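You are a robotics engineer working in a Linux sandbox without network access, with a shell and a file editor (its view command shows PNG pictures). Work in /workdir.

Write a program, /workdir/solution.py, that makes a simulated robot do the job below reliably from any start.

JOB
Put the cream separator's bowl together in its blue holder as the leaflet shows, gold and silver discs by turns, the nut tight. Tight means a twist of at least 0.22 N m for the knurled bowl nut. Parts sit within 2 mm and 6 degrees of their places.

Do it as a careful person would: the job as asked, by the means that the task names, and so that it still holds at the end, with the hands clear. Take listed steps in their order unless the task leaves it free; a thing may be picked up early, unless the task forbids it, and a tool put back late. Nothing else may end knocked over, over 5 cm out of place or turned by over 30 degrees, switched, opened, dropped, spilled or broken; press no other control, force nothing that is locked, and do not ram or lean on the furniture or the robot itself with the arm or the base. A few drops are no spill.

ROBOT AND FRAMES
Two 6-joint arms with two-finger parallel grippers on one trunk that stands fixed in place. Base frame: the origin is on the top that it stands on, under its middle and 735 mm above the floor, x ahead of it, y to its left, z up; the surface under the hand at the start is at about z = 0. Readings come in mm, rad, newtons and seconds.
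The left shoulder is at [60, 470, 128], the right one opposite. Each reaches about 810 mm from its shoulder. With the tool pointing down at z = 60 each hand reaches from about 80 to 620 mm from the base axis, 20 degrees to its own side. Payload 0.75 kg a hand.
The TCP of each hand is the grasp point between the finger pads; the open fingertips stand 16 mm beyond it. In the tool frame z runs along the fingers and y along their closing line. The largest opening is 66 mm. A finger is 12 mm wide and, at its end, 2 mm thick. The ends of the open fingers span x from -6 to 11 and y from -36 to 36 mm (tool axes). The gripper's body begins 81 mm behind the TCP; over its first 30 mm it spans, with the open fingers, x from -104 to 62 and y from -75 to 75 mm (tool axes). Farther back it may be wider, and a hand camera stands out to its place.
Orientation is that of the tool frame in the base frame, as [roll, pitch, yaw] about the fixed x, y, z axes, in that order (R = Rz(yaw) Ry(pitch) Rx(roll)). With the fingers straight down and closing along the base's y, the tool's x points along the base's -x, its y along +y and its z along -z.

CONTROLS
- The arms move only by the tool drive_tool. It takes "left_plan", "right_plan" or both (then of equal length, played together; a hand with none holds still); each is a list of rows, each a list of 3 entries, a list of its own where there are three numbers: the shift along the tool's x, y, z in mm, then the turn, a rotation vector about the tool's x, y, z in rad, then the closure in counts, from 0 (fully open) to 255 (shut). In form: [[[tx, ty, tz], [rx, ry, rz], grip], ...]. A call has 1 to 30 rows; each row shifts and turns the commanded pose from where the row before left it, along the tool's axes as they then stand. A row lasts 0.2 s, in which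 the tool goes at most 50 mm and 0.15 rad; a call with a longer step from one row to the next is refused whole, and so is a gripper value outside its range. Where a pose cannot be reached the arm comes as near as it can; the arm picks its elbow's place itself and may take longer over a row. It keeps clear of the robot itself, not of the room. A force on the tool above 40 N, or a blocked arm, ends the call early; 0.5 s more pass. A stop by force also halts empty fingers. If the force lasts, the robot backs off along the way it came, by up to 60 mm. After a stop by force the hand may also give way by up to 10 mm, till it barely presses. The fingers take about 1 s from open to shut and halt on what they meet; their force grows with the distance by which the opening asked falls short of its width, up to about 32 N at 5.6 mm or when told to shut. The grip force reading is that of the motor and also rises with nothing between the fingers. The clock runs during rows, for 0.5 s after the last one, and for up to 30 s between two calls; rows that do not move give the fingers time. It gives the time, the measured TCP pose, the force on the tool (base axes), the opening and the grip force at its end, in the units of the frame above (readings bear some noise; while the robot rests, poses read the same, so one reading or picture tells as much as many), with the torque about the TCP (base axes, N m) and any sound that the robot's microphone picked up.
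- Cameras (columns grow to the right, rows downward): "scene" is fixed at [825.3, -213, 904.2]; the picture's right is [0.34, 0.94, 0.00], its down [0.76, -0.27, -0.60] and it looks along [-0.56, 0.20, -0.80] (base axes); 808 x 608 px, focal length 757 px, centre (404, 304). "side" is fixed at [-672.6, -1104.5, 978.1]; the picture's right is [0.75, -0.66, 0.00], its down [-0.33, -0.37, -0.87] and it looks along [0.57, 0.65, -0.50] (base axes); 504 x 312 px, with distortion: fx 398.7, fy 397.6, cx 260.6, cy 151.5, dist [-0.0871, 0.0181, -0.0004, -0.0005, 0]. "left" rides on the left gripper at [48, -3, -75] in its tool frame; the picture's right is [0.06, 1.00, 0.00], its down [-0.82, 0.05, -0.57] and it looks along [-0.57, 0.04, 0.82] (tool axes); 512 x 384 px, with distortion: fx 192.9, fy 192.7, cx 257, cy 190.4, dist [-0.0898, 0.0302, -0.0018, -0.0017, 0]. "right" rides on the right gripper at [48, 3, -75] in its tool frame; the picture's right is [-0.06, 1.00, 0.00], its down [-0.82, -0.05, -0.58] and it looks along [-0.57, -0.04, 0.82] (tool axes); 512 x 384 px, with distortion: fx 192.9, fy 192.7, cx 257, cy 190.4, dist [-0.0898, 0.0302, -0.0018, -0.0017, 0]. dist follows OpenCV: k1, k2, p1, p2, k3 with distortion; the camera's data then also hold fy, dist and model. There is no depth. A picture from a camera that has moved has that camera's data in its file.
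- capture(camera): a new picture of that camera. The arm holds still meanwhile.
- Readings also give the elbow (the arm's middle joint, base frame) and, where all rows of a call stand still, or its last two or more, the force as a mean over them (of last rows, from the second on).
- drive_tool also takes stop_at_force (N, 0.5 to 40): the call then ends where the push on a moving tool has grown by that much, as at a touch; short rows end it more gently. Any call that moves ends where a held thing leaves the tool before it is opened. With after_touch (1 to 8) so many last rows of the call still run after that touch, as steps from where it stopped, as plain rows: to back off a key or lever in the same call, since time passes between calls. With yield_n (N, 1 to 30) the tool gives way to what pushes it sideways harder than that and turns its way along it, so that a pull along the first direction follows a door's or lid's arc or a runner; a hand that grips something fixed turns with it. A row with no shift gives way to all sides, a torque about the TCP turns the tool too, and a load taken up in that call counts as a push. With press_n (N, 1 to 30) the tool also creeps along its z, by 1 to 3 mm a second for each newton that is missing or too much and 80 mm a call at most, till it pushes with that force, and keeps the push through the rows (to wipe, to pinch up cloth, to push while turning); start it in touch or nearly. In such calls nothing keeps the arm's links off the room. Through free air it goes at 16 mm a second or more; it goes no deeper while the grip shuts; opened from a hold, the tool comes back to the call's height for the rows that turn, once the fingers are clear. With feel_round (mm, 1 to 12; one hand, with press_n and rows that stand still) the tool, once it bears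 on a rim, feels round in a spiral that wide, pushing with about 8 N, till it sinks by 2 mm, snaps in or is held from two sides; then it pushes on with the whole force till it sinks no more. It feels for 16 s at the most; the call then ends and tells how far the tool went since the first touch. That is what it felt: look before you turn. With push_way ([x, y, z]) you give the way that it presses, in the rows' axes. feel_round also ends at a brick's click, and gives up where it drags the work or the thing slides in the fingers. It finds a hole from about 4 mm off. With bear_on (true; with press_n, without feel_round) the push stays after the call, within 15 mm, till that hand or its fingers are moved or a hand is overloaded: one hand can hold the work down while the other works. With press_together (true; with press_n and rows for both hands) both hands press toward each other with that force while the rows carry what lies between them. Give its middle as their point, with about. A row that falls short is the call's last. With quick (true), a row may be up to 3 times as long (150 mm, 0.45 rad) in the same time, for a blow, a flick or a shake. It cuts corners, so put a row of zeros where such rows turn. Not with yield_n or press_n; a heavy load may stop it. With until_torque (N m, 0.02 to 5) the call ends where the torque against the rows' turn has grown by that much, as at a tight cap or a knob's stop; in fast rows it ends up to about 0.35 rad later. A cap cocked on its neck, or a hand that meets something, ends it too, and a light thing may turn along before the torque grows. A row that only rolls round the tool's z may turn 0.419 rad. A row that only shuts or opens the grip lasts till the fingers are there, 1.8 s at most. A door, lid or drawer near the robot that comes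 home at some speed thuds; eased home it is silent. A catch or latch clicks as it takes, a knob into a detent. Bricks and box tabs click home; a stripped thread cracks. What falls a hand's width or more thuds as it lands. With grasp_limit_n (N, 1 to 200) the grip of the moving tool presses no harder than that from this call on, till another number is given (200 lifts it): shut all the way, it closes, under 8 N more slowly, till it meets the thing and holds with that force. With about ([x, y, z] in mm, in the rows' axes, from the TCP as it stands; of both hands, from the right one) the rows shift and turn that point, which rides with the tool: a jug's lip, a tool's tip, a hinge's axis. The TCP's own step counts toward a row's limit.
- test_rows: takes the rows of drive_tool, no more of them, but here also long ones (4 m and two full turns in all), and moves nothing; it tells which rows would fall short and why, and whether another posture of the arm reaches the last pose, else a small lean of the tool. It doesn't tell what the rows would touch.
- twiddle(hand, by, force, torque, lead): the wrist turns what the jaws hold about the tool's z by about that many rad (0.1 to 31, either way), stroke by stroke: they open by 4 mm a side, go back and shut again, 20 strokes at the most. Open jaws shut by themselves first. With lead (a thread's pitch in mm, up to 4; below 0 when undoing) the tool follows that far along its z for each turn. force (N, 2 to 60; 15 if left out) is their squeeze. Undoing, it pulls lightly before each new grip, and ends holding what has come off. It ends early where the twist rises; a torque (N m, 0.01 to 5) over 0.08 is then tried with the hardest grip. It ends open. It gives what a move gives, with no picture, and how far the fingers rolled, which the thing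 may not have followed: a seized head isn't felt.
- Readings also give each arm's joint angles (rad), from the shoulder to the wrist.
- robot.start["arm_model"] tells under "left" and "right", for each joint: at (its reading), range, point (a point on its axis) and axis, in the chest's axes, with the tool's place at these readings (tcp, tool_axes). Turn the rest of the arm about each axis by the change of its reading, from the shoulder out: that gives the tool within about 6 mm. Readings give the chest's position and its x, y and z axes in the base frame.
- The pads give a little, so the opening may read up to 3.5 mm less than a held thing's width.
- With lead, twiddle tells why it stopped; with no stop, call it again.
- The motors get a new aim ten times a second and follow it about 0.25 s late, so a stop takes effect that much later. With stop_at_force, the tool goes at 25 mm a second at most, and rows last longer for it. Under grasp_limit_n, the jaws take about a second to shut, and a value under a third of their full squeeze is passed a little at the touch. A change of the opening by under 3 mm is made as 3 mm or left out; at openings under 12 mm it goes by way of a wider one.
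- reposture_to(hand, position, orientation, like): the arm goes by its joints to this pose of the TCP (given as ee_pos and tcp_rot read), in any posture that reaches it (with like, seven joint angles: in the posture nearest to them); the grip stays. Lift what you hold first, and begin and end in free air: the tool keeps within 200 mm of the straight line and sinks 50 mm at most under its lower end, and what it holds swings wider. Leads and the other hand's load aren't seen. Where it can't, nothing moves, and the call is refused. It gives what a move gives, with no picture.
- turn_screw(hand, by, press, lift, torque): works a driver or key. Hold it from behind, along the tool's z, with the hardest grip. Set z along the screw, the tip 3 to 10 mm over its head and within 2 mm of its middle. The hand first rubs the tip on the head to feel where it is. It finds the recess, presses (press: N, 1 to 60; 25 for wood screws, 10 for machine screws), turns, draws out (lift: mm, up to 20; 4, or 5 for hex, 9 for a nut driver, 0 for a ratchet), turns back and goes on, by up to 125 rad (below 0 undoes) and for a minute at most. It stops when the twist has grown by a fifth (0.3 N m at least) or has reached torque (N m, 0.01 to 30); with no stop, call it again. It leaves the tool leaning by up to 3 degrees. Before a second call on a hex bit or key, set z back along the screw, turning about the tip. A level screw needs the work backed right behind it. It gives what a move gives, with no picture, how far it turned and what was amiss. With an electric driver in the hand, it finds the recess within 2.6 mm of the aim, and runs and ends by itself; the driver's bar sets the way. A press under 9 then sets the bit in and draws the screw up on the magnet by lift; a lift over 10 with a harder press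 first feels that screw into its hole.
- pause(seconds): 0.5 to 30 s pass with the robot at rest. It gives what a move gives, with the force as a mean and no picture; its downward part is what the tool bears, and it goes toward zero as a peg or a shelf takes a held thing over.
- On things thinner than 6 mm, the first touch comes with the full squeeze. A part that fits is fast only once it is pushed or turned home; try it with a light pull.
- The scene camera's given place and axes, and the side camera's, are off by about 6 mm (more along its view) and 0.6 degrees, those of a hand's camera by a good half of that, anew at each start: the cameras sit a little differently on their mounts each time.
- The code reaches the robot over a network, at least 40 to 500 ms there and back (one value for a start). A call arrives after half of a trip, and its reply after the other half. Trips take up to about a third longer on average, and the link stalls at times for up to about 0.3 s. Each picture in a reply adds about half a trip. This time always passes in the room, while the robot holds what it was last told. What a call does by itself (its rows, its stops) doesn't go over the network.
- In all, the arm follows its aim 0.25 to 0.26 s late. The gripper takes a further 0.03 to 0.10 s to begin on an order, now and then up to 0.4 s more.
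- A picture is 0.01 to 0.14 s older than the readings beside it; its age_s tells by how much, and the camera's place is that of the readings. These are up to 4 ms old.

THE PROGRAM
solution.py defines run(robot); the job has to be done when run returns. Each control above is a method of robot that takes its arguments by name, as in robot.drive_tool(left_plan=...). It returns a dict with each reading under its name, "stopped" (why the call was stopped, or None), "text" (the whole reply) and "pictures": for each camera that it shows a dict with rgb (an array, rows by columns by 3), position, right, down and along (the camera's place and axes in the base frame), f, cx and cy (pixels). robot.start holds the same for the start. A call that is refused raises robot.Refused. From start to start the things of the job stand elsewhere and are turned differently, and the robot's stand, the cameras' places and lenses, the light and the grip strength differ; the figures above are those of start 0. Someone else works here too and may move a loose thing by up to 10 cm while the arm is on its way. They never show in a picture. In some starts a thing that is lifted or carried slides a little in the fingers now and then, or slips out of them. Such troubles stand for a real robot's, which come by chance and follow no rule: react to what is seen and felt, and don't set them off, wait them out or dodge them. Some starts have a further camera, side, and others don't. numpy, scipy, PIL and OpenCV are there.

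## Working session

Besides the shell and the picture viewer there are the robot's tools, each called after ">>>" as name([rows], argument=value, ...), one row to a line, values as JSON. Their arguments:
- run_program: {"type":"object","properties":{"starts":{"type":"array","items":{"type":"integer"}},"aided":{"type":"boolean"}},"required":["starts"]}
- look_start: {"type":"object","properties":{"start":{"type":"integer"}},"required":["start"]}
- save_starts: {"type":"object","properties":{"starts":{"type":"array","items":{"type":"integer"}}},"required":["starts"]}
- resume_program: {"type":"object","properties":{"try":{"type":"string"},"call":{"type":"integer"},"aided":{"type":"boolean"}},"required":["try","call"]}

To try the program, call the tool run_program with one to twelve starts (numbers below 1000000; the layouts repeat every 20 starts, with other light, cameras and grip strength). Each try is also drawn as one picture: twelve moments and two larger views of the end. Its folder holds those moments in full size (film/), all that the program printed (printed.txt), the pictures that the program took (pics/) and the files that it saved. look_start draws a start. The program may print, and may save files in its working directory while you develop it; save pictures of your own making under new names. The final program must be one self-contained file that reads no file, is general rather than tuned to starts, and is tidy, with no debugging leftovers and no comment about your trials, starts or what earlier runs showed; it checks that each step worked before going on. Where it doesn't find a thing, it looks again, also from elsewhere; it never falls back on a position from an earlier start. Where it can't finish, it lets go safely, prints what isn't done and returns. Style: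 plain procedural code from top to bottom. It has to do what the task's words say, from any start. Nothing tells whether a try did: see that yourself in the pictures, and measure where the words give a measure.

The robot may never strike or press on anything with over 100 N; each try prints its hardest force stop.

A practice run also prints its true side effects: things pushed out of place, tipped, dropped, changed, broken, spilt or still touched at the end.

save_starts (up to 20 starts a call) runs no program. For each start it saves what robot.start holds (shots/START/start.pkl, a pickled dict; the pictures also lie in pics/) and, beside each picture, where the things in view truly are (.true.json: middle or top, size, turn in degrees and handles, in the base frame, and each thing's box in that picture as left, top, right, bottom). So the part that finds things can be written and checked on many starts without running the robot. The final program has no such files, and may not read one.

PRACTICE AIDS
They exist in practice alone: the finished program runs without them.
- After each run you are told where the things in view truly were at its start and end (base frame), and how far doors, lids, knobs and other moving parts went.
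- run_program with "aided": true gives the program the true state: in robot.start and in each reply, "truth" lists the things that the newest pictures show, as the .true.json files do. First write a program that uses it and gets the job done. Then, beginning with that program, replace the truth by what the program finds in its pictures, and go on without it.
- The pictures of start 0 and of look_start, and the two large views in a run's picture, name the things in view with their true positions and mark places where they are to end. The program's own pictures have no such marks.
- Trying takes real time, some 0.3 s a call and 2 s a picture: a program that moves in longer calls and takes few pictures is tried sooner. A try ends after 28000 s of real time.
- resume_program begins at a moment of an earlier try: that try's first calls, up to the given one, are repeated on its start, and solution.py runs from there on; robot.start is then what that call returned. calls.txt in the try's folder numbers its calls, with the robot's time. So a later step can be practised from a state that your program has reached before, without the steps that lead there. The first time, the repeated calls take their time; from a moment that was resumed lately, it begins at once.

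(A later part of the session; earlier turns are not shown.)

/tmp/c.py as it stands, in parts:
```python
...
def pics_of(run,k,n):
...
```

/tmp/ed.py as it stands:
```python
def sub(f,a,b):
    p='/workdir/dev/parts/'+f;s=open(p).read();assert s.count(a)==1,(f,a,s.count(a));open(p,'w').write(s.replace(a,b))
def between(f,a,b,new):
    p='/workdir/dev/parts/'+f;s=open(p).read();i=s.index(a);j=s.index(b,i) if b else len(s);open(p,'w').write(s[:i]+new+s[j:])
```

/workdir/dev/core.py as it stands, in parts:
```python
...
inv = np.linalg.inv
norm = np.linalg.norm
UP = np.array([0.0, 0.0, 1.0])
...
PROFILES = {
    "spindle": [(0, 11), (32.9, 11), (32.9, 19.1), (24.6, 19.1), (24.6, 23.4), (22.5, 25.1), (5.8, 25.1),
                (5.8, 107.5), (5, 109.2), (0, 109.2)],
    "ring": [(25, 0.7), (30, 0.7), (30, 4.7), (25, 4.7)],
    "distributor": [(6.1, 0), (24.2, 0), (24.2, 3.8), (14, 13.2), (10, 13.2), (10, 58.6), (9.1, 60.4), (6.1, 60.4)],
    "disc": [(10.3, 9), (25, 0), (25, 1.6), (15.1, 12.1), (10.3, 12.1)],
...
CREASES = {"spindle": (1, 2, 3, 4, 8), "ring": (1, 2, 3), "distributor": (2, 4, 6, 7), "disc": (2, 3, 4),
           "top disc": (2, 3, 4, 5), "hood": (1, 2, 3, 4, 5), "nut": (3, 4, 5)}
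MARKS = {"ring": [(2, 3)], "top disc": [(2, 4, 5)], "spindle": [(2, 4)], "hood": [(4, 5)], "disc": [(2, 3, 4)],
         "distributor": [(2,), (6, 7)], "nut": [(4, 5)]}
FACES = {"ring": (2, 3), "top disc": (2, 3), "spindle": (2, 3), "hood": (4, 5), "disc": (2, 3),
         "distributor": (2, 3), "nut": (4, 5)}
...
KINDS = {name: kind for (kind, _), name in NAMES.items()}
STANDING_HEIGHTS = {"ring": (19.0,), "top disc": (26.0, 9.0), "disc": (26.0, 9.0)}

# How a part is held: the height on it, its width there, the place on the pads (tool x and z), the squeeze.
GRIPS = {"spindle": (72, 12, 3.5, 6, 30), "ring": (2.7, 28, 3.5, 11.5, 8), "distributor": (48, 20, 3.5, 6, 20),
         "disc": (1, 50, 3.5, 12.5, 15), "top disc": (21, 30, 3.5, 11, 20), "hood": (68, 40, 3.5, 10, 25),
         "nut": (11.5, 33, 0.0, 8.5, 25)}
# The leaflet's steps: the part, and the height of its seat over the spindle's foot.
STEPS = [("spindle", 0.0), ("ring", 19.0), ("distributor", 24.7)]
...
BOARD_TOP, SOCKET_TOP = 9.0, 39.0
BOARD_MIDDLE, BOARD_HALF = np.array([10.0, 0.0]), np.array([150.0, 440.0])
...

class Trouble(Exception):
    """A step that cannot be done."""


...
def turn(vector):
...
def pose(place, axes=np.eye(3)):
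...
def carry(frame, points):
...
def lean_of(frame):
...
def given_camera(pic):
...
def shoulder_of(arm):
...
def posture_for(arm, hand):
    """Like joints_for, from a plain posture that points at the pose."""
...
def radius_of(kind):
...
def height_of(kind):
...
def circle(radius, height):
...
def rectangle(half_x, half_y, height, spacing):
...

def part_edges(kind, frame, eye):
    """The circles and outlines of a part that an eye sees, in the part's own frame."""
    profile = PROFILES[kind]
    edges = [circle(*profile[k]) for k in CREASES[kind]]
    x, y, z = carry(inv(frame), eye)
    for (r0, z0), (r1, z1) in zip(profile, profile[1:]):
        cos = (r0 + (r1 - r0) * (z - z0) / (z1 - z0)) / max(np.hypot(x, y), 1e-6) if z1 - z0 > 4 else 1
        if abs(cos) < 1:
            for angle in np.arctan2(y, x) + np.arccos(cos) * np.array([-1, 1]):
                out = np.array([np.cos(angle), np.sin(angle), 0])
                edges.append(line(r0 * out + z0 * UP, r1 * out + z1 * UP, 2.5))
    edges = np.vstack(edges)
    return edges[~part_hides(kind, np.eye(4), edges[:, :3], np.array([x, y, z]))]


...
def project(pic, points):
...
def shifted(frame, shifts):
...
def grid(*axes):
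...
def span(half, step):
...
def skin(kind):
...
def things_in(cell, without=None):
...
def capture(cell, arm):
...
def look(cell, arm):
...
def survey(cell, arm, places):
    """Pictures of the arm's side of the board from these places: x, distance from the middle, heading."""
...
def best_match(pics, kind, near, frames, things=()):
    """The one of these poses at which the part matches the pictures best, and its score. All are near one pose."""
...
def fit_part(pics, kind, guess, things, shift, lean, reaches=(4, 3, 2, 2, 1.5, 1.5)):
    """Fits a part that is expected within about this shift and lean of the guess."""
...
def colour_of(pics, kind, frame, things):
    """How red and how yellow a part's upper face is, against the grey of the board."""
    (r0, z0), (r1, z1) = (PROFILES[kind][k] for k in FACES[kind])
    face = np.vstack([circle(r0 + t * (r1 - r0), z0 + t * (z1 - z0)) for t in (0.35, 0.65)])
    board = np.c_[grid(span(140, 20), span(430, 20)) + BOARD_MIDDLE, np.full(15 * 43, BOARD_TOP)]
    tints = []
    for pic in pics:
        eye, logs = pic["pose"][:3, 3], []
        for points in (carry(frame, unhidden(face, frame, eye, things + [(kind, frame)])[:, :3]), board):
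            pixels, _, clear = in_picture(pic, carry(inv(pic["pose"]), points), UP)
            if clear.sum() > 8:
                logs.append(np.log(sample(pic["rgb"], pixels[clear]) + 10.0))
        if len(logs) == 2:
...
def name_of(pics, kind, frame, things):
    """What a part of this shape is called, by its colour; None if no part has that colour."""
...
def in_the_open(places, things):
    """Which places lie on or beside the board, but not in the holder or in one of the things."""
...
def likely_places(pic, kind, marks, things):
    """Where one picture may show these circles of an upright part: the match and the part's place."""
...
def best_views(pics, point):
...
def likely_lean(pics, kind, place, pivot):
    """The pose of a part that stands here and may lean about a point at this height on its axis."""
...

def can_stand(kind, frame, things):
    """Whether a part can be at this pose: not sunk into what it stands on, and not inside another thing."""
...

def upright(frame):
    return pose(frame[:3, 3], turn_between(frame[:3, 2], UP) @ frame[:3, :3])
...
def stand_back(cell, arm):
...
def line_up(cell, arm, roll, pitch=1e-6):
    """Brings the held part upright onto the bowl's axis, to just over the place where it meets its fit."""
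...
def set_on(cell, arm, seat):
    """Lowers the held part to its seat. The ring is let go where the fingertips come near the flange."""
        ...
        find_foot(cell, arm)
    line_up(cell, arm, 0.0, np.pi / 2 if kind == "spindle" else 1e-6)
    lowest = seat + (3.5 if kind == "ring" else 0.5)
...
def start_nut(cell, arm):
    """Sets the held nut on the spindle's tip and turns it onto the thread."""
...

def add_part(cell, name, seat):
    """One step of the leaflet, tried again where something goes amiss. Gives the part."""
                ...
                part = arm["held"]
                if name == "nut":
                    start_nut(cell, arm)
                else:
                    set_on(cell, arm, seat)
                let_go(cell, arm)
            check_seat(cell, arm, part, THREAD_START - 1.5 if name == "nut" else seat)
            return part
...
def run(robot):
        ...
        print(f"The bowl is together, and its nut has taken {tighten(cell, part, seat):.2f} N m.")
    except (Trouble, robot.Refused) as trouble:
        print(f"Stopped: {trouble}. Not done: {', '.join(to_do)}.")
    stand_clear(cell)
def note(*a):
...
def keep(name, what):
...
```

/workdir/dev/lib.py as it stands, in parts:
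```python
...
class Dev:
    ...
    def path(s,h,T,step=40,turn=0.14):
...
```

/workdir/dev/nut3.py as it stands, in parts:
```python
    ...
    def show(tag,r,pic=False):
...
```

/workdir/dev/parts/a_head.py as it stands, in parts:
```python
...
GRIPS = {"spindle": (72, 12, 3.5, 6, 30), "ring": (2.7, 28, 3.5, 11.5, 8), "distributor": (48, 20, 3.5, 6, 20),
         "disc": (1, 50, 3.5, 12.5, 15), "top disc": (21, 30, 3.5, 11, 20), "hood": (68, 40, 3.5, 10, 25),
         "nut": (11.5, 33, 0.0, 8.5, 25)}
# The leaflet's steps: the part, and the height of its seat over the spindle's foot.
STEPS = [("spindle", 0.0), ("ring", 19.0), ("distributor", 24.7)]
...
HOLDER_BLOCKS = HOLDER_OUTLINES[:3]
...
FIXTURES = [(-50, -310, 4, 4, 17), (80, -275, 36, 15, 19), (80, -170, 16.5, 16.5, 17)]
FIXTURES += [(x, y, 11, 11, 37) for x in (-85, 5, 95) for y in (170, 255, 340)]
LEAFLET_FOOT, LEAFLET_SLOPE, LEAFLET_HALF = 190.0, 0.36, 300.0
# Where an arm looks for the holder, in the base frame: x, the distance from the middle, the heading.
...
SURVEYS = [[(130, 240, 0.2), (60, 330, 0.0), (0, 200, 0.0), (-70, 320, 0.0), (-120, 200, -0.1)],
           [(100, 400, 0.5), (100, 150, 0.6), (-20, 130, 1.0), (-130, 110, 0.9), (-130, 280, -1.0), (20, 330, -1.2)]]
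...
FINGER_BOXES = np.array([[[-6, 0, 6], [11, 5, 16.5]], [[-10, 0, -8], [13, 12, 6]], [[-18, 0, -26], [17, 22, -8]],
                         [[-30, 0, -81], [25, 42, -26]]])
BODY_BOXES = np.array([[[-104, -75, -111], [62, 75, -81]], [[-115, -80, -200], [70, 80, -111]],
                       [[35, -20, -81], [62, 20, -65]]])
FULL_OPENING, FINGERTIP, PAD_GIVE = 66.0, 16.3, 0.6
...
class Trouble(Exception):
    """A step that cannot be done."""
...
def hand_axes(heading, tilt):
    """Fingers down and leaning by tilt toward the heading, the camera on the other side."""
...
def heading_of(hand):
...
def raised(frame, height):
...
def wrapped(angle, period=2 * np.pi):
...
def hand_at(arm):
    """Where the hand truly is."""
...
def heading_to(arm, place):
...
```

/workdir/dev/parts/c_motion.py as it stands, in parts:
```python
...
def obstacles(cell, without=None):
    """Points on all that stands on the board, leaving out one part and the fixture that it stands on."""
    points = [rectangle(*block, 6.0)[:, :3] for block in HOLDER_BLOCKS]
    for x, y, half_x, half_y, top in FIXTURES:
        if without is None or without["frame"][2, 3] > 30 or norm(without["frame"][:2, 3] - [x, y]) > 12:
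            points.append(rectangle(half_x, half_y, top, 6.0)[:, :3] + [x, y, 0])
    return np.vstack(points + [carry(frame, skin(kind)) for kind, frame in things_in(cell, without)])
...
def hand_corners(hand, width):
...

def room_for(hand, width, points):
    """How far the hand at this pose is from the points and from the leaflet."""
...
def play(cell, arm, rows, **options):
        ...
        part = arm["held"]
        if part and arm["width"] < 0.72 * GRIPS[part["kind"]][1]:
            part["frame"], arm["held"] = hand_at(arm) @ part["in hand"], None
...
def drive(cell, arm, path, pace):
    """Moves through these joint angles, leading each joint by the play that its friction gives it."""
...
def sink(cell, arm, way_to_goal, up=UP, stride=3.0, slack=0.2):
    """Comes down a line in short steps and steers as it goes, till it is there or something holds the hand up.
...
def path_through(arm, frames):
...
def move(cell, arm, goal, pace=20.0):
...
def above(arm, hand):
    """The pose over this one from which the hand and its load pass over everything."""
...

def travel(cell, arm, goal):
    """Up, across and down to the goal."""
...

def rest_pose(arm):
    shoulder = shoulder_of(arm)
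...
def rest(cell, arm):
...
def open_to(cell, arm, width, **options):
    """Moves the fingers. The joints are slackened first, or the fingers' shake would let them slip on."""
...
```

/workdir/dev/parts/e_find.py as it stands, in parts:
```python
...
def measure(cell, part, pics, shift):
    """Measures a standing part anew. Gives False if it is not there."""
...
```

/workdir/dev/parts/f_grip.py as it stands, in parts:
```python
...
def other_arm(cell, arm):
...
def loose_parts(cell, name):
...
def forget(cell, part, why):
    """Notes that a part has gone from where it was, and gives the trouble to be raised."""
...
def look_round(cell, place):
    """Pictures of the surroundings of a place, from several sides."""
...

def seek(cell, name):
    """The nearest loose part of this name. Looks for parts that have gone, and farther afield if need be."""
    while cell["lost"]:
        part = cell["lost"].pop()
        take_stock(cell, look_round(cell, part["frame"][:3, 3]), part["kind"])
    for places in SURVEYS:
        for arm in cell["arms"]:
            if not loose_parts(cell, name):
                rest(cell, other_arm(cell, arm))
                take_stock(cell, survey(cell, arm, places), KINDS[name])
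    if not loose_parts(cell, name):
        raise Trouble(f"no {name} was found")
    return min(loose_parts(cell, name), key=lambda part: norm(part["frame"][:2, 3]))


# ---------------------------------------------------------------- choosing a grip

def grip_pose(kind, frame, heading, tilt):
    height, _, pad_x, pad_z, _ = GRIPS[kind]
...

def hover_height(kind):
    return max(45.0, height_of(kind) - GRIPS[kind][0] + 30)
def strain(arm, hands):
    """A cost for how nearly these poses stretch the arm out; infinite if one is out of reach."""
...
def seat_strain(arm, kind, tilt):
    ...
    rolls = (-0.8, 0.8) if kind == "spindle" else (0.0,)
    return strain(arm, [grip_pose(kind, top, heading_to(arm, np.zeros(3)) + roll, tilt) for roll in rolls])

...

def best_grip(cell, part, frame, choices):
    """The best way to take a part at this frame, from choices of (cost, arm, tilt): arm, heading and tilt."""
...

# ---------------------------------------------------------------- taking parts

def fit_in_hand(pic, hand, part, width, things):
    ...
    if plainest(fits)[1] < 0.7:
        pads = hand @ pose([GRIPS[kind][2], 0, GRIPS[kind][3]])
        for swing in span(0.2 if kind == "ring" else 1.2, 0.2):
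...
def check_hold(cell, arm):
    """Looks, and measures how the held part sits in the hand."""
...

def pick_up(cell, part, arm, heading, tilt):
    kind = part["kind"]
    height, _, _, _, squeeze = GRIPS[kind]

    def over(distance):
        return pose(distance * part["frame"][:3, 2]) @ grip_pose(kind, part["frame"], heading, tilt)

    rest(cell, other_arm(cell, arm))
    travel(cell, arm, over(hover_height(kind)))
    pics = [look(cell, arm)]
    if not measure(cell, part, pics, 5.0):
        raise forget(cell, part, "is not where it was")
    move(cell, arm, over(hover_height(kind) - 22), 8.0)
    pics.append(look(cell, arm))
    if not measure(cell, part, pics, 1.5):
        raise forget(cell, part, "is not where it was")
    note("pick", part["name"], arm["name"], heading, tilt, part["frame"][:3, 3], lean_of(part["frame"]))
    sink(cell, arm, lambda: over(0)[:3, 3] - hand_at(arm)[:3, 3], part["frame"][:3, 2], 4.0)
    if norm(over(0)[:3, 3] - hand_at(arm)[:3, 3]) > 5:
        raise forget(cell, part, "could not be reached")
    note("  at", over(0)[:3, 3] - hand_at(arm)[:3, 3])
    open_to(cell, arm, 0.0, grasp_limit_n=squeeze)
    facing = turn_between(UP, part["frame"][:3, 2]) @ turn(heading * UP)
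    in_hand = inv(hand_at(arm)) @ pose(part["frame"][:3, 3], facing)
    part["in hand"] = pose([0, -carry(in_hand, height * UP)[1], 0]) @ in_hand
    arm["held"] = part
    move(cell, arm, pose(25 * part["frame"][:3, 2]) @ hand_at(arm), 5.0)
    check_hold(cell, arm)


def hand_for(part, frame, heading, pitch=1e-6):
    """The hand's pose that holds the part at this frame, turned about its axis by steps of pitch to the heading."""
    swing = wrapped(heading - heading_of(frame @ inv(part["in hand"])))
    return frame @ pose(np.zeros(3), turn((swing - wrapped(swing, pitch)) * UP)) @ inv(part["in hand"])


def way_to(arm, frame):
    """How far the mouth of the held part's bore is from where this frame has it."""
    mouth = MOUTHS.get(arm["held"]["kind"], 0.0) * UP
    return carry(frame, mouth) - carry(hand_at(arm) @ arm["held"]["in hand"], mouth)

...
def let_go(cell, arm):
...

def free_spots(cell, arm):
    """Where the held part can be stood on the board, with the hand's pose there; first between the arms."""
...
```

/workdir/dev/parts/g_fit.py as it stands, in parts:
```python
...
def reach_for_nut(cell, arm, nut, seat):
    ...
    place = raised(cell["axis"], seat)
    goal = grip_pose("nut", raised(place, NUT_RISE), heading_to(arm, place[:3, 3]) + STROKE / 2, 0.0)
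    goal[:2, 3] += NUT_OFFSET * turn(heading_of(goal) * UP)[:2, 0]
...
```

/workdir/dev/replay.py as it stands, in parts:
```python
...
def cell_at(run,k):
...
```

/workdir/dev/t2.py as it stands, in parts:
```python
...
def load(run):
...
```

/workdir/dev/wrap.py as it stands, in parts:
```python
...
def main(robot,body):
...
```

```bash
cd /workdir; cp -r dev/parts /tmp/parts_029; cp dev/core.py /tmp/core_029.py; cat > /tmp/e1.py <<'E'
from ed import *
sub('a_head.py','''MARKS = {''','''UNDERSIDE_CREASES = {"disc": (0, 1), "top disc": (0, 1), "nut": (0, 1), "distributor": (1,)}
MARKS = {''')
sub('a_head.py','''"disc": (26.0, 9.0)}
''','''"disc": (26.0, 9.0)}
# How far from upright a part can come to lie: propped on something, on its side, or upside down.
TOPPLED_LEANS = {"spindle": (1.87,), "ring": (0.55,), "distributor": (1.81,), "disc": (0.7, 0.95, 2.65, np.pi),
                 "top disc": (0.7, 0.95, 1.97, 2.7, np.pi), "hood": (1.57, 1.94), "nut": (1.57, np.pi)}
TOPPLED, UPSIDE_DOWN = 0.45, 2.4
''')
sub('a_head.py','''    edges = [circle(*profile[k]) for k in CREASES[kind]]
    x, y, z = carry(inv(frame), eye)
''','''    x, y, z = carry(inv(frame), eye)
    edges = [circle(*profile[k]) for k in CREASES[kind] + (UNDERSIDE_CREASES.get(kind, ()) if z < 0 else ())]
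''') if 'def part_edges' in open('/workdir/dev/parts/a_head.py').read() else sub('b_vision.py','''    edges = [circle(*profile[k]) for k in CREASES[kind]]
    x, y, z = carry(inv(frame), eye)
''','''    x, y, z = carry(inv(frame), eye)
    edges = [circle(*profile[k]) for k in CREASES[kind] + (UNDERSIDE_CREASES.get(kind, ()) if z < 0 else ())]
''')
sub('e_find.py','''    """How red and how yellow a part's upper face is, against the grey of the board."""
    (r0, z0), (r1, z1) = (PROFILES[kind][k] for k in FACES[kind])
''','''    """How red and how yellow a part's upper face is, against the grey of the board."""
    (r0, z0), (r1, z1) = (PROFILES[kind][k] for k in (FACES[kind] if lean_of(frame) < UPSIDE_DOWN else (0, 1)))
''')
between('e_find.py','def can_stand(','def upright(','''def floor_under(points):
    return np.where(np.all(np.abs(points[..., :2] - BOARD_MIDDLE) < BOARD_HALF, axis=-1), BOARD_TOP, 0.0)


def middle_of(kind, frame):
    return carry(frame, height_of(kind) / 2 * UP)


def can_rest(kind, frame, things):
    """Whether a part can be at this pose: not sunk into the floor, not high over it, and not inside another thing."""
    points, middle = carry(frame, skin(kind)), middle_of(kind, frame)
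    apart = all(norm((middle - middle_of(other, place))[:2]) > radius_of(other) + 0.6 * radius_of(kind)
                for other, place in things)
    return apart and (points[:, 2] - floor_under(points)).min() > -5 and points[:, 2].min() < 35


def confirm(views, kind, guesses, things):
    """A list of the one part that is found near the best of these guesses, or an empty list."""
    frame, support = max((fit_part(views, kind, guess, things, 5.0, 0.06) for guess in guesses),
                         key=lambda result: result[1])
    name = name_of(views, kind, frame, things)
    support -= 0.12 / len(views) + 0.2 * min(lean_of(frame), 0.25)
    if name and support > 0.5 and can_rest(kind, frame, things):
        return [{"name": name, "kind": kind, "frame": frame, "support": support, "seated": False}]
    return []


def standing_parts(pics, kind, things):
    """Fits of an upright part of this shape, wherever the pictures may show one besides the things."""
    places = [found for pic in pics for marks in MARKS[kind] for found in likely_places(pic, kind, marks, things)]
    tried, fits = [], []
    for _, place, pivot in sorted(places, key=lambda found: -found[0]):
        views = best_views(pics, place + pivot * UP)
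        if views and all(norm(place + pivot * UP - other) > 4 for other in tried):
            tried.append(place + pivot * UP)
            fits += confirm(views, kind, [pose(place), likely_lean(views, kind, place, pivot)], things)
    return fits


def toppled_poses(kind):
    """The poses in which a toppled part lies on a floor at the origin."""
    size, frames = max(radius_of(kind), height_of(kind) / 2), []
    for lean in TOPPLED_LEANS[kind]:
        for way in np.linspace(0, 2 * np.pi, 1 + int(1.1 * size * np.sin(lean)), endpoint=False):
            frame = pose(np.zeros(3), turn(way * UP) @ turn([0, lean, 0]))
            frames.append(pose(-np.r_[middle_of(kind, frame)[:2], carry(frame, skin(kind))[:, 2].min()]) @ frame)
    return frames


def toppled_parts(pics, kind, things, near, distance):
    """Fits of a toppled part of this shape, sought tile by tile outward from a place till one is clear."""
    tiles = np.r_[near[:2], 0] + grid(span(distance, 66), span(distance, 66), [0.0])
    tiles = tiles[np.all(np.abs(tiles[:, :2] - BOARD_MIDDLE) < BOARD_HALF + 160, axis=1)]
    shifts, poses, fits = grid(span(35, 3), span(35, 3), [0.0]), toppled_poses(kind), []
    for tile in sorted(tiles, key=lambda tile: norm(tile[:2] - near[:2])):
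        views, places = best_views(pics, tile + 25 * UP), tile + shifts
        places = places[in_the_open(places, things)]
        if views and len(places):
            places[:, 2] = floor_under(places)
            matches = [best_match(views[:2], kind, pose(tile) @ frame, shifted(frame, places)) for frame in poses]
            for frame, _ in sorted(matches, key=lambda match: -match[1])[:4]:
                fits += confirm(views, kind, [frame], things)
        if any(part["support"] > CLEAR_FIT for part in fits):
            break
    return fits


def missing_names(cell, kind):
    missing = [name for name, _ in STEPS if KINDS[name] == kind]
    for part in cell["parts"]:
        if part["name"] in missing:
            missing.remove(part["name"])
    return missing


def take_stock(cell, pics, kind, near=None, distance=0.0):
    """Adds what the pictures show of this shape to the list of parts, up to the number that the bowl has.

    Given a place and a distance from it, toppled parts are sought there too.
    """
    if not missing_names(cell, kind):
        return
    fits, added = standing_parts(pics, kind, things_in(cell)), []
    if distance and all(part["support"] < CLEAR_FIT for part in fits):
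        fits += toppled_parts(pics, kind, things_in(cell), near, distance)
    for part in sorted(fits, key=lambda part: -part["support"]):
        middle = middle_of(kind, part["frame"])[:2]
        if all(norm(middle - other) > 35 for other in added):
            added.append(middle)
            if part["name"] in missing_names(cell, kind):
                cell["parts"].append(part)


''')
sub('a_head.py','TOPPLED, UPSIDE_DOWN = 0.45, 2.4\n','TOPPLED, UPSIDE_DOWN, CLEAR_FIT = 0.45, 2.4, 0.68\n')
E
cd /tmp; python3 e1.py; sh /workdir/dev/build.sh; cat > /tmp/a.py <<'E'
from c import *
import time
pics=pics_of('029_start158',5,9)[3:7]
cell=cell_at('029_start158',5)
part=[p for p in cell['parts'] if norm(p['frame'][:2,3]-[5,255])<10][0];cell['parts']=[p for p in cell['parts'] if p is not part]
t=time.time();S=standing_parts(pics,'disc',things_in(cell));print(time.time()-t,[(p['name'],p['frame'][:3,3],lean_of(p['frame']),p['support']) for p in S])
t=time.time();S=toppled_parts(pics,'disc',things_in(cell),part['frame'][:3,3],140);print(time.time()-t)
for p in S: print(p['name'],p['frame'][:3,3],lean_of(p['frame']),p['support'])
E
python3 a.py
```

```text
5.352301359176636 []
1.1808948516845703
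gold disc [  5.   255.56  28.17] 0.89095105088079 0.82178676
gold disc [  4.95 255.58  28.19] 0.8925040490371963 0.8166189
gold disc [  5.03 255.58  28.05] 0.883802257065901 0.8151989
gold disc [  5.   255.6   28.08] 0.8841103690026579 0.8110527
```

```bash
cd /tmp; cat > /tmp/a.py <<'E'
from c import *
cell=cell_at('029_start158',5)
a=cell['arms'][0]
print(carry(inv(a['home']),a['point']),a['axis']);print(shoulder_of(a),shoulder_of(cell['arms'][1]))
import json
p=json.load(open('/workdir/runs/029_start154/pics/000_scene.json')) if os.path.exists('/workdir/runs/029_start154/pics/000_scene.json') else None
L=pickle.load(open('/workdir/runs/029_start154/log.pkl','rb'));s=L[0][2]['pictures']['scene']
pic=dict(s,pose=given_camera(s));im=np.array(Image.open('/workdir/runs/029_start154/film/09_222s.png' if os.path.exists('/workdir/runs/029_start154/film/09_222s.png') else sorted(glob.glob('/workdir/runs/029_start154/film/*'))[9]).convert('RGB'))
print(im.shape)
k=im.shape[1]/808
for P in [(0,0,0),(0,0,100),(0,0,200),(0,0,300),(50,0,0),(100,0,0),(60,470,0),(60,-470,0)]:
    u=project(pic,carry(inv(pic['pose']),np.array(P,float)))*k;cv2.circle(im,tuple(u.round().astype(int)),3,(255,0,0),-1)
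show([im],1)
E
python3 a.py
```

```text
[[ 268.7   337.29  152.92]
 [ 269.39  338.1   104.93]
 [ 185.99  233.4  -170.11]
 [  61.89   77.71 -189.84]
 [  -0.07   -0.08 -199.75]
 [  -0.05   -0.07  -95.03]] [[ 0.    0.   -1.  ]
 [ 0.79  0.62  0.  ]
 [ 0.79  0.62  0.  ]
 [-0.62  0.78 -0.08]
 [ 0.79  0.62 -0.  ]
 [ 0.02 -0.02  1.  ]]
[-279.18  554.3   130.79] [-272.52 -386.62  129.03]
(400, 640, 3)
```

View /workdir/dev/v.png

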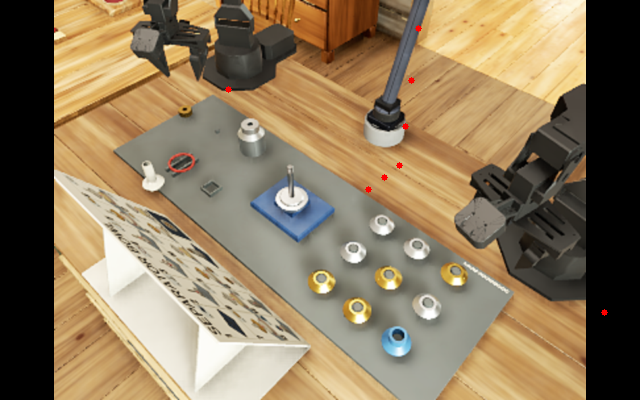

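```bash
cat > /tmp/e2.py <<'E'
from ed import *
sub('a_head.py','''# The leaflet's steps''','''UPSIDE_DOWN_GRIPS = {"top disc": GRIPS["disc"], "nut": (6.5, 33, 3.5, 12, 25)}
# The leaflet's steps''')
sub('a_head.py','''                         [[-30, 0, -81], [25, 42, -26]]])''','''                         [[-26, 0, -44], [25, 30, -26]], [[-30, 0, -81], [25, 42, -44]]])''')
sub('a_head.py','[[-115, -80, -200], [70, 80, -111]]','[[-115, -80, -240], [70, 80, -111]]')
sub('a_head.py','LEAFLET_FOOT, LEAFLET_SLOPE, LEAFLET_HALF = 190.0, 0.36, 300.0','LEAFLET_FOOT, LEAFLET_SLOPE, LEAFLET_HALF, TRUNK_HALF = 190.0, 0.36, 300.0, 45.0')
sub('c_motion.py','''    points = [rectangle(*block, 6.0)[:, :3] for block in HOLDER_BLOCKS]
''','''    points = [rectangle(*block, 6.0)[:, :3] for block in HOLDER_BLOCKS]
    trunk = cell["arms"][0]["stand"]
    points += [carry(trunk, rectangle(TRUNK_HALF, TRUNK_HALF, z, 30.0)[:, :3]) for z in range(30, 300, 40)]
''')
sub('c_motion.py','''Points on all that stands on the board, leaving out''','''Points on the trunk and on all that the board bears, but for''')
sub('c_motion.py','0.72 * GRIPS[part["kind"]][1]','0.72 * part["grip"][1]')
sub('c_motion.py','''def room_for(''','''def floor_under(points):
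    return np.where(np.all(np.abs(points[..., :2] - BOARD_MIDDLE) < BOARD_HALF, axis=-1), BOARD_TOP, 0.0)


def floor_gap(points):
    return (points[:, 2] - floor_under(points)).min()


def room_for(''')
between('e_find.py','def floor_under(','def middle_of(','')
sub('e_find.py','(points[:, 2] - floor_under(points)).min() > -5','floor_gap(points) > -5')
between('c_motion.py','def travel(','def rest_pose(','''def route(arm, goal):
    """The joint angles up, across and down to the goal, or None if there is no such way."""
    corners = [above(arm, hand_at(arm)), above(arm, goal), goal]
    return path_through(arm, corners) or path_through(arm, [corners[0], above(arm, rest_pose(arm))] + corners[1:])


def travel(cell, arm, goal):
    path = route(arm, goal)
    if path is None:
        raise Trouble(f"the {arm['name']} hand has no way to its goal")
    drive(cell, arm, path, 28.0 if arm["held"] else 45.0)


''')
between('f_grip.py','def seek(','# ---------------------------------------------------------------- choosing a grip','''def seek(cell, name):
    """The nearest loose part of this name. Looks for parts that have gone, and farther afield if need be."""
    while cell["lost"]:
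        part = cell["lost"].pop()
        place = middle_of(part["kind"], part["frame"])
        take_stock(cell, look_round(cell, place), part["kind"], place, 140.0)
    for places in SURVEYS:
        for arm in cell["arms"]:
            if not loose_parts(cell, name):
                rest(cell, other_arm(cell, arm))
                place = np.array([0, 280 * np.sign(shoulder_of(arm)[1])])
                take_stock(cell, survey(cell, arm, places), KINDS[name], place, 280.0)
    if not loose_parts(cell, name):
        raise Trouble(f"no {name} was found")
    return min(loose_parts(cell, name), key=lambda part: norm(part["frame"][:2, 3]))


''')
between('f_grip.py','def grip_pose(','def hover_height(','''def grip_of(kind, frame):
    return UPSIDE_DOWN_GRIPS.get(kind, GRIPS[kind]) if lean_of(frame) > UPSIDE_DOWN else GRIPS[kind]


def grip_pose(grip, frame, heading, tilt):
    """The hand's pose for a grip of a part at this frame; heading and tilt are reckoned in the part's axes."""
    height, _, pad_x, pad_z, _ = grip
    if frame[2, 3] < BOARD_TOP + 5:
        height = max(height, FINGERTIP - pad_z - 1)
    axes = frame[:3, :3] @ hand_axes(heading, tilt)
    return pose(carry(frame, height * UP) - axes @ [pad_x, 0, pad_z], axes)


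def way_out(frame):
    """The direction in which a part is lifted."""
    return frame[:3, 2] if lean_of(frame) < TOPPLED else UP


''')
sub('f_grip.py','[grip_pose(kind, top, heading_to','[grip_pose(GRIPS[kind], top, heading_to')
between('f_grip.py','def best_grip(','# ---------------------------------------------------------------- taking parts','''def ways_to_grip(part, frame, choices):
    """From choices of (cost, arm, tilt), the (cost, arm, heading, tilt) that suit the way a part lies."""
    on_rails = part["kind"] == "ring" and frame[2, 3] > BOARD_TOP + 5 and norm(frame[:2, 3] - FIXTURES[1][:2]) < 25
    for cost, arm, tilt in choices:
        ahead = heading_to(arm, frame[:3, 3])
        for heading in [np.pi / 2, -np.pi / 2] if on_rails else np.arange(-16, 16) * np.pi / 16:
            axes = frame[:3, :3] @ hand_axes(heading, tilt)
            slant = abs(axes[2, 1]) if lean_of(frame) > TOPPLED else 0.0
            if cost < np.inf and slant < 0.3 and axes[2, 2] < -0.5:
                yield cost + slant + 0.1 * abs(wrapped(heading_of(axes) - ahead)), arm, heading, tilt


def best_grip(cell, part, frame, choices):
    """The best way to take a part at this frame, from choices of (cost, arm, tilt): arm, heading and tilt."""
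    kind, points, toppled = part["kind"], obstacles(cell, part), lean_of(frame) > TOPPLED
    least, best = np.inf, None
    for cost, arm, heading, tilt in sorted(ways_to_grip(part, frame, choices), key=lambda way: way[0]):
        hand = grip_pose(grip_of(kind, frame), frame, heading, tilt)
        hands = [pose(share * hover_height(kind) * way_out(frame)) @ hand for share in (0, 0.5, 1)]
        if cost >= least or toppled and floor_gap(hand_corners(hand, FULL_OPENING)) < 1.5:
            continue
        room = min(room_for(one, FULL_OPENING, points) for one in hands)
        cost += 0.1 * max(0, 12 - room) + strain(arm, hands[::2]) if room > 3.5 else np.inf
        if cost < least and (not toppled or route(arm, hands[-1])):
            least, best = cost, (arm, heading, tilt)
    return best


def plan_grip(cell, part, frame):
    """A grip with which the same arm can also set the part on."""
    tilts = [0.0] if part["kind"] == "nut" else np.arange(0, 0.65, 0.08)
    return best_grip(cell, part, frame, [(tilt + seat_strain(arm, part["kind"], tilt), arm, tilt)
                                         for arm in cell["arms"] for tilt in tilts])


def any_grip(cell, part):
    """A grip with which the part can be put elsewhere, as nearly upright as may be."""
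    tilts = span(np.pi, 0.08) if lean_of(part["frame"]) > TOPPLED else np.arange(0, 0.65, 0.08)
    return best_grip(cell, part, part["frame"], [(abs(tilt) + 0.4 * (tilt < 0), arm, tilt)
                                                 for arm in cell["arms"] for tilt in tilts])


''')
sub('f_grip.py','pose([GRIPS[kind][2], 0, GRIPS[kind][3]])','pose([part["grip"][2], 0, part["grip"][3]])')
between('f_grip.py','def pick_up(','def hand_for(','''def pick_up(cell, part, arm, heading, tilt):
    kind, up = part["kind"], way_out(part["frame"])
    height, width, _, _, squeeze = part["grip"] = grip_of(kind, part["frame"])

    def over(distance):
        return pose(distance * up) @ grip_pose(part["grip"], part["frame"], heading, tilt)

    def way():
        return over(0)[:3, 3] - hand_at(arm)[:3, 3]

    rest(cell, other_arm(cell, arm))
    travel(cell, arm, over(hover_height(kind)))
    pics = [look(cell, arm)]
    if not measure(cell, part, pics, 5.0):
        raise forget(cell, part, "is not where it was")
    for last_try in (False, False, True):
        move(cell, arm, over(hover_height(kind) - 22), 8.0)
        pics.append(look(cell, arm))
        if not measure(cell, part, [pics[0], pics[-1]], 1.5):
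            raise forget(cell, part, "is not where it was")
        note("pick", part["name"], arm["name"], heading, tilt, part["frame"][:3, 3], lean_of(part["frame"]))
        sink(cell, arm, way, up, 4.0)
        if norm(way()) > 5:
            raise forget(cell, part, "could not be reached")
        if kind != "disc" or last_try:
            break
        # A finger that meets a disc too early levers it off its peg, so the aim is checked with the fingers near.
        open_to(cell, arm, width + 8)
        note("  near", way() @ hand_at(arm)[:3, :3])
        if abs(way() @ hand_at(arm)[:3, 1]) < 1.6 and norm(way()) < 3.6:
            break
        open_to(cell, arm, FULL_OPENING)
        move(cell, arm, over(hover_height(kind) - 10), 8.0)
    note("  at", way())
    open_to(cell, arm, 0.0, grasp_limit_n=squeeze)
    in_hand = inv(hand_at(arm)) @ part["frame"] @ pose(np.zeros(3), turn(heading * UP))
    part["in hand"] = pose([0, -carry(in_hand, height * UP)[1], 0]) @ in_hand
    arm["held"] = part
    move(cell, arm, pose(25 * up) @ hand_at(arm), 5.0)
    check_hold(cell, arm)


''')
between('f_grip.py','def free_spots(',None,'''def free_spots(cell, part, points):
    """The spots on the board where a part has room, first those between the arms."""
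    middle = np.array([-115, np.mean([shoulder_of(arm)[1] for arm in cell["arms"]]), BOARD_TOP])
    radius = radius_of(part["kind"])
    for spot in sorted(middle + grid(np.arange(0, 230, 15.0), span(360, 20), [0.0]), key=lambda s: norm(s - middle)):
        on_board = np.all(np.abs(spot[:2] - BOARD_MIDDLE) < BOARD_HALF - radius - 5)
        beside_holder = np.any(np.abs(spot[:2]) > HOLDER_BLOCKS[0][:2])
        if on_board and beside_holder and norm(points[:, :2] - spot[:2], axis=1).min() > radius + 18:
            yield spot


def release_pose(part, spot, heading, lean):
    """The hand's lowest pose over a spot with the part leaning so much, and how far the part falls from there."""
    hand = hand_for(part, pose(spot), heading)
    hand = hand @ pose(np.zeros(3), turn([0, -np.sign(part["in hand"][0, 2]) * lean, 0]))
    hand[:2, 3] += spot[:2] - middle_of(part["kind"], hand @ part["in hand"])[:2]
    gap = floor_gap(carry(hand @ part["in hand"], skin(part["kind"])))
    excess = min(gap, floor_gap(hand_corners(hand, FULL_OPENING)) - 2)
    return raised(hand, -excess), gap - excess


def plan_release(cell, arm):
    """The hand's pose for putting the held part down where it can be taken up again to be set on.

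    A part that cannot be held upright there is let go so near upright that it tips that way by itself.
    Failing that it is put down upside down, where there is room for a better grip.
    """
    part = arm["held"]
    points = obstacles(cell, part)
    for lean in (0.0, 0.35, 0.7, 0.9, 1.05, np.pi):
        for spot in free_spots(cell, part, points):
            ways = []
            for roll in (0, 0.5, -0.5, 1, -1, 1.5, -1.5):
                hand, fall = release_pose(part, spot, heading_to(arm, spot) + roll, lean)
                hands = [raised(hand, height) for height in (0, 30, 60)]
                if fall < 24 and hand[2, 2] < -0.2 and min(room_for(one, FULL_OPENING, points) for one in hands) > 8:
                    ways.append((strain(arm, hands) + 0.1 * abs(roll), hand))
            cost, hand = min(ways, key=lambda way: way[0], default=(np.inf, None))
            if cost < np.inf and plan_grip(cell, part, pose(spot)) and route(arm, raised(hand, 30)):
                return hand
    raise Trouble(f"there is no room to put the {part['name']} down")


def put_down(cell, arm):
    """Puts the held part on a free spot of the board, planning anew if it swings in the fingers on the way."""
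    part = arm["held"]
    for _ in range(3):
        hand = plan_release(cell, arm)
        axis = (hand @ part["in hand"])[:3, 2]
        note("put", hand[:3, 3], heading_of(hand), np.arccos(-hand[2, 2]), np.arccos(axis[2]))
        travel(cell, arm, raised(hand, 30))
        check_hold(cell, arm)
        if part["frame"][:3, 2] @ axis > np.cos(0.12):
            break
    gap = min(floor_gap(carry(hand @ part["in hand"], skin(part["kind"]))), floor_gap(hand_corners(hand, 66.0)) - 2)
    sink(cell, arm, lambda: raised(hand, -gap)[:3, 3] - hand_at(arm)[:3, 3], UP, 4.0, 2.0)
    let_go(cell, arm)
    if lean_of(part["frame"]) > 0.15:
        forget(cell, part, "has tipped")
    part["frame"] = upright(pose([0, 0, BOARD_TOP - part["frame"][2, 3]]) @ part["frame"])


def fetch(cell, name):
    """Takes a part up, and gives the arm that holds it.

    If no arm can both take it and set it on, it is first put elsewhere, or a part that stands in the way is.
    """
    for _ in range(6):
        part = seek(cell, name)
        grip = plan_grip(cell, part, part["frame"])
        if grip:
            pick_up(cell, part, *grip)
            return grip[0]
        near = [(norm((other["frame"] - part["frame"])[:2, 3]), other) for other in cell["parts"]]
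        near = [other for distance, other in sorted(near, key=lambda one: one[0]) if distance < 130]
        grips = ((other, any_grip(cell, other)) for other in near if not other["seated"])
        other, grip = next((one for one in grips if one[1]), (None, None))
        if not grip:
            break
        pick_up(cell, other, *grip)
        put_down(cell, grip[0])
    raise forget(cell, part, "is out of reach")
''')
sub('f_grip.py','''    gap = min(floor_gap(carry(hand @ part["in hand"], skin(part["kind"]))), floor_gap(hand_corners(hand, 66.0)) - 2)
    sink(cell, arm, lambda: raised(hand, -gap)[:3, 3] - hand_at(arm)[:3, 3], UP, 4.0, 2.0)
''','''    goal = grounded(part, pose(hand[:3, 3], hand_at(arm)[:3, :3]))[0]
    sink(cell, arm, lambda: goal[:3, 3] - hand_at(arm)[:3, 3], UP, 4.0, 2.0)
''')
between('f_grip.py','def release_pose(','def plan_release(','''def grounded(part, hand):
    """The pose to which the hand can be lowered with its part, and how far the part falls from there."""
    gap = floor_gap(carry(hand @ part["in hand"], skin(part["kind"])))
    descent = min(gap, floor_gap(hand_corners(hand, FULL_OPENING)) - 2)
    return raised(hand, -descent), gap - descent


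def leaning_over(part, spot, heading, lean):
    """A pose of the hand that has the part over a spot, and leaning by so much to spare the hand a tilt."""
    hand = hand_for(part, pose(spot), heading)
    hand = hand @ pose(np.zeros(3), turn([0, -np.sign(part["in hand"][0, 2]) * lean, 0]))
    return pose(spot - middle_of(part["kind"], hand @ part["in hand"])) @ hand


''')
sub('f_grip.py','hand, fall = release_pose(part, spot, heading_to(arm, spot) + roll, lean)','hand, fall = grounded(part, leaning_over(part, spot, heading_to(arm, spot) + roll, lean))')
sub('g_fit.py','goal = grip_pose("nut", raised','goal = grip_pose(GRIPS["nut"], raised')
E
cd /tmp; python3 e2.py; sh /workdir/dev/build.sh; python3 -c "import sys; sys.path.insert(0,'/workdir/dev'); import core"
```

```text
(no output)
```

```bash
cat > /tmp/e3.py <<'E'
from ed import *
sub('a_head.py','''class Trouble(Exception):
    """A step that cannot be done."""
''','''class Failure(Exception):
    """The job cannot be finished."""


class Trouble(Failure):
    """A step has gone amiss, and may be tried again."""
''')
sub('f_grip.py','for places in SURVEYS:\n','for places in 2 * SURVEYS:\n')
sub('f_grip.py','raise Trouble(f"no {name} was found")','raise Failure(f"no {name} was found")')
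sub('g_fit.py','''    except (Trouble, robot.Refused) as trouble:
        print(f"Stopped''','''    except (Failure, robot.Refused) as trouble:
        print(f"Stopped''')
sub('g_fit.py','''    line_up(cell, arm, 0.0, np.pi / 2''','''    if hand_corners(hand_for(part, raised(cell["axis"], seat), 0.0), FULL_OPENING)[:, 2].min() < SOCKET_TOP - 4:
        raise Trouble(f"the {part['name']} has swung too far in the fingers")
    line_up(cell, arm, 0.0, np.pi / 2''')
sub('g_fit.py','''def add_part(''','''def deliver(cell, arm, seat):
    """Sets the held part on and lets go. One that slips out over the bowl may have fallen into its place."""
    part = arm["held"]
    try:
        if part["name"] == "nut":
            start_nut(cell, arm)
        else:
            set_on(cell, arm, seat)
        let_go(cell, arm)
    except Trouble:
        if arm["held"] or norm(part["frame"][:2, 3]) > 25:
            raise
        cell["parts"].append(cell["lost"].pop())
        stand_back(cell, arm)


def add_part(''')
sub('g_fit.py','''                if name == "nut":
                    start_nut(cell, arm)
                else:
                    set_on(cell, arm, seat)
                let_go(cell, arm)
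''','''                deliver(cell, arm, seat)
''')
E
cd /tmp; python3 e3.py; sh /workdir/dev/build.sh; cat > /workdir/dev/inject.py <<'E'
"""Full job with deliberate drops (aided runs only)."""
import sys; sys.path.insert(0,'/workdir/dev')
import wrap,core
from core import *
P={'spindle':.6,'ring':.3,'distributor':.6,'disc':.35,'top disc':.8,'hood':.8,'nut':.8}
def body(robot):
    rng=np.random.default_rng(int(abs(robot.start['left_ee_pos'][0]*1000+robot.start['right_ee_pos'][1]*77)))
    H=np.array([t['centre'] for t in robot.start['truth'] if 'holder' in t['name']][0])*[1,1,0]
    plain=core.deliver;done=set();stock=core.take_stock
    def deliver(cell,arm,seat):
        part=arm['held'];kind=part['kind']
        if cell['k'] not in done and rng.random()<P[kind]:
            hand=hand_at(arm);lean=rng.uniform(.5,.9) if 'disc' not in kind else rng.uniform(0,.6)
            for _ in range(30):
                a=rng.uniform(0,6.3);axes=turn(lean*np.array([np.cos(a),np.sin(a),0]))@hand[:3,:3]
                goal=pose(hand[:3,3]+np.r_[rng.uniform(-35,35,2),rng.uniform(30,90)],axes)
                if goal[2,2]<-.5 and room_for(goal,66,obstacles(cell,part))>15 and path_through(arm,[raised(hand,30),goal]):
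                    drive(cell,arm,path_through(arm,[raised(hand,30),goal]),15.);f=hand_at(arm)@part['in hand']
                    for g in(0,255): robot.drive_tool(**{arm['name']+'_plan':[[[0,0,0],[0,0,0],g]]*3})
                    T=robot.capture(camera='scene')['truth']
                    T=sorted(T,key=lambda t:norm((np.array(t['centre'])-H-f[:3,3])[:2])+(0 if t['tilt']>25 else 40))[:2]
                    print('DROP',part['name'],f[:3,3].round(),'->',[(t['name'].split()[-2:],(np.array(t['centre'])-H).round().astype(int).tolist(),t['tilt']) for t in T]);break
        done.add(cell['k']);plain(cell,arm,seat)
    def take_stock(cell,pics,kind,near=None,distance=0.):
        n=len(cell['parts']);things=things_in(cell);stock(cell,pics,kind,near,distance)
        if distance:
            k=cell['s']=cell.get('s',0)+1;T=[l[2]['truth'] for l in robot.log if l[2].get('truth')][-1]
            keep('stock%d'%k,([{a:b for a,b in p.items() if a not in('maps','tones')} for p in pics],kind,things,near,[dict(t,centre=np.array(t['centre'])-H) for t in T]))
            print('STOCK',k,kind,near.round(),[(p['name'],middle_of(kind,p['frame']).round().tolist(),round(np.degrees(lean_of(p['frame']))),round(float(p['support']),2)) for p in cell['parts'][n:]])
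    core.deliver=deliver;core.take_stock=take_stock
    try: core.run(robot)
    finally: core.deliver=plain;core.take_stock=stock
def run(robot): wrap.main(robot,body)
E
cat > /tmp/a.py <<'E'
from c import *
import time
core.note=print
cell=cell_at('029_start154',1)
ring=[p for p in cell['parts'] if p['name']=='ring'][0]
t=time.time();g=plan_grip(cell,ring,ring['frame']);print(g and (g[0]['name'],g[1:]),time.time()-t)
cell=cell_at('029_start158',5)
for a in cell['arms']: a['q']=posture_for(a,rest_pose(a))
rng=np.random.default_rng(1)
for name,lean,xy in [('gold disc',.9,(5,255)),('gold disc',.7,(50,120)),('gold disc',np.pi,(-40,110)),('gold disc',np.pi,(50,295)),('hood',1.57,(-90,-140)),('nut',np.pi,(-90,-280)),('top disc',np.pi,(50,287)),('top disc',1.97,(40,210)),('spindle',1.87,(100,-180)),('distributor',1.81,(0,-380))]:
    c=dict(cell,parts=[p for p in cell['parts'] if norm(p['frame'][:2,3]-xy)>45 and (p['name']!=name or 'gold' in name)]);kind=KINDS[name]
    F=[f for f in toppled_poses(kind) if abs(lean_of(f)-lean)<.06];f=pose(np.r_[xy,9])@F[rng.integers(len(F))]
    part={'name':name,'kind':kind,'frame':f,'seated':False};c['parts'].append(part)
    for rnd in range(3):
        t=time.time();g=plan_grip(c,part,part['frame']);direct=bool(g);g=g or any_grip(c,part)
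        if not g: print(name,lean,'NO GRIP');break
        arm,h,tilt=g;hand=grip_pose(grip_of(kind,part['frame']),part['frame'],h,tilt)
        print(name,round(lean_of(part['frame']),2),'direct' if direct else '',arm['name'],'tau %.2f'%tilt,'hand tilt %.2f'%np.arccos(-hand[2,2]),posture_for(arm,hand),'%.1fs'%(time.time()-t))
        if direct: break
        q=arm['q'];arm['q']=posture_for(arm,raised(hand,25));arm['held']=part;part['in hand']=inv(hand)@part['frame'];t=time.time()
        try: H=plan_release(c,arm)
        except Trouble as e: print(e);H=None
        arm['held']=None;arm['q']=q
        if H is None: break
        fr=H@part['in hand'];print('    release',fr[:3,3].round(),'lean %.2f'%lean_of(fr),'hand tilt %.2f'%np.arccos(-H[2,2]),'fall %.0f'%grounded(part,H)[1],posture_for(arm,H),'%.1fs'%(time.time()-t))
        if lean_of(fr)<1.2: break
        part['frame']=fr
E
python3 a.py
```

```text
('right', (-1.5707963267948966, np.float64(0.64))) 0.47838377952575684
gold disc 0.95 direct left tau 0.64 hand tilt 0.31 [ 0.87  0.18  2.03 -0.19  0.68 -2.49] 0.7s
gold disc 0.7 direct right tau 0.00 hand tilt 0.70 [ 1.22  0.81  1.1  -0.78  1.07  1.57] 0.6s
gold disc 3.14  left tau -2.72 hand tilt 0.42 [ 0.97  0.43  1.7   0.4   0.71 -0.82] 10.3s
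    release [-100.   84.   21.] lean 3.14 hand tilt 0.42 fall 0 [1.19 0.39 1.76 0.04 0.59 0.01] 3.1s
gold disc 3.14  right tau -2.16 hand tilt 0.98 [ 1.45  0.4   2.09 -1.92  0.58  2.43] 1.5s
    release [-100.   84.   21.] lean 3.14 hand tilt 0.98 fall 0 [ 1.46  0.41  2.07 -1.86  0.6   2.4 ] 2.9s
gold disc 3.14  right tau -2.16 hand tilt 0.98 [ 1.46  0.41  2.07 -1.86  0.6   2.4 ] 1.6s
    release [-100.   84.   21.] lean 3.14 hand tilt 0.98 fall 0 [ 1.46  0.41  2.07 -1.86  0.6   2.4 ] 3.0s
gold disc 3.14  left tau 3.12 hand tilt 0.02 [0.64 0.38 1.72 0.06 1.08 0.65] 15.9s
    release [-100.   84.   21.] lean 3.14 hand tilt 0.02 fall 0 [1.18 0.62 1.31 0.07 1.24 1.48] 3.0s
gold disc 3.14  right tau 2.80 hand tilt 0.34 [ 1.33  0.83  0.97 -0.26  1.59 -0.67] 6.4s
    release [-100.   84.   21.] lean 3.14 hand tilt 0.34 fall 0 [ 1.35  0.79  1.04 -0.3   1.52 -0.79] 2.6s
gold disc 3.14  right tau -2.16 hand tilt 0.98 [ 1.42  0.39  2.13 -2.1   0.51  2.51] 3.6s
    release [-100.   84.   21.] lean 3.14 hand tilt 0.98 fall 0 [ 1.46  0.41  2.07 -1.86  0.6   2.4 ] 2.9s
hood 1.57  right tau -0.56 hand tilt 1.01 [ 0.25 -0.02  2.76  1.58  0.92 -2.61] 0.4s
    release [-100.  -96.    9.] lean 0.00 hand tilt 0.56 fall 0 [ 1.17  0.4   1.62 -0.23  1.64 -0.29] 0.5s
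nut 3.14  right tau 2.56 hand tilt 0.58 [0.28 0.16 2.23 0.23 1.28 0.37] 0.8s
    release [-115.   64.   26.] lean 3.14 hand tilt 0.58 fall 0 [ 1.43  0.85  1.02 -0.45  1.68 -0.73] 6.1s
nut 3.14  right tau -2.16 hand tilt 0.98 [ 1.44  0.34  2.22 -2.14  0.54  2.58] 1.5s
    release [-115.   84.   26.] lean 3.14 hand tilt 0.98 fall 0 [ 1.5   0.41  2.09 -1.87  0.61  2.42] 6.3s
nut 3.14  left tau 2.56 hand tilt 0.58 [1.06 0.38 1.87 0.8  0.59 1.83] 3.5s
    release [-115.   84.   26.] lean 3.14 hand tilt 0.58 fall 0 [ 1.4   0.95  0.81 -0.39  1.8  -0.82] 5.3s
top disc 3.14  left tau 2.88 hand tilt 0.26 [0.59 0.51 1.48 0.19 1.39 0.56] 8.1s
    release [-100.   84.   35.] lean 3.14 hand tilt 0.26 fall 0 [ 1.29  0.74  1.06 -0.17  1.52 -0.87] 3.0s
top disc 3.14  right tau 2.24 hand tilt 0.90 [ 1.45  0.36  2.06 -1.69  0.52 -0.94] 1.3s
    release [-108.   77.   46.] lean 0.90 hand tilt 1.34 fall 17 [ 1.55  0.48  2.19 -2.2   1.03  2.79] 2.0s
top disc 1.97 NO GRIP
spindle 1.87  right tau 2.08 hand tilt 0.21 [ 0.53  0.33  1.82 -0.12  0.78  0.41] 0.7s
    release [ 67. 108.  28.] lean 0.90 hand tilt 1.18 fall 0 [ 1.19  0.89  1.08 -1.33  1.15  1.9 ] 6.0s
distributor 1.81  right tau 1.76 hand tilt 0.05 [ 0.1   0.04  2.25 -0.07  0.88 -0.59] 0.3s
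    release [-115.   71.   25.] lean 0.70 hand tilt 1.06 fall 0 [ 1.45  0.36  2.04 -1.86  0.63  2.35] 1.8s
```

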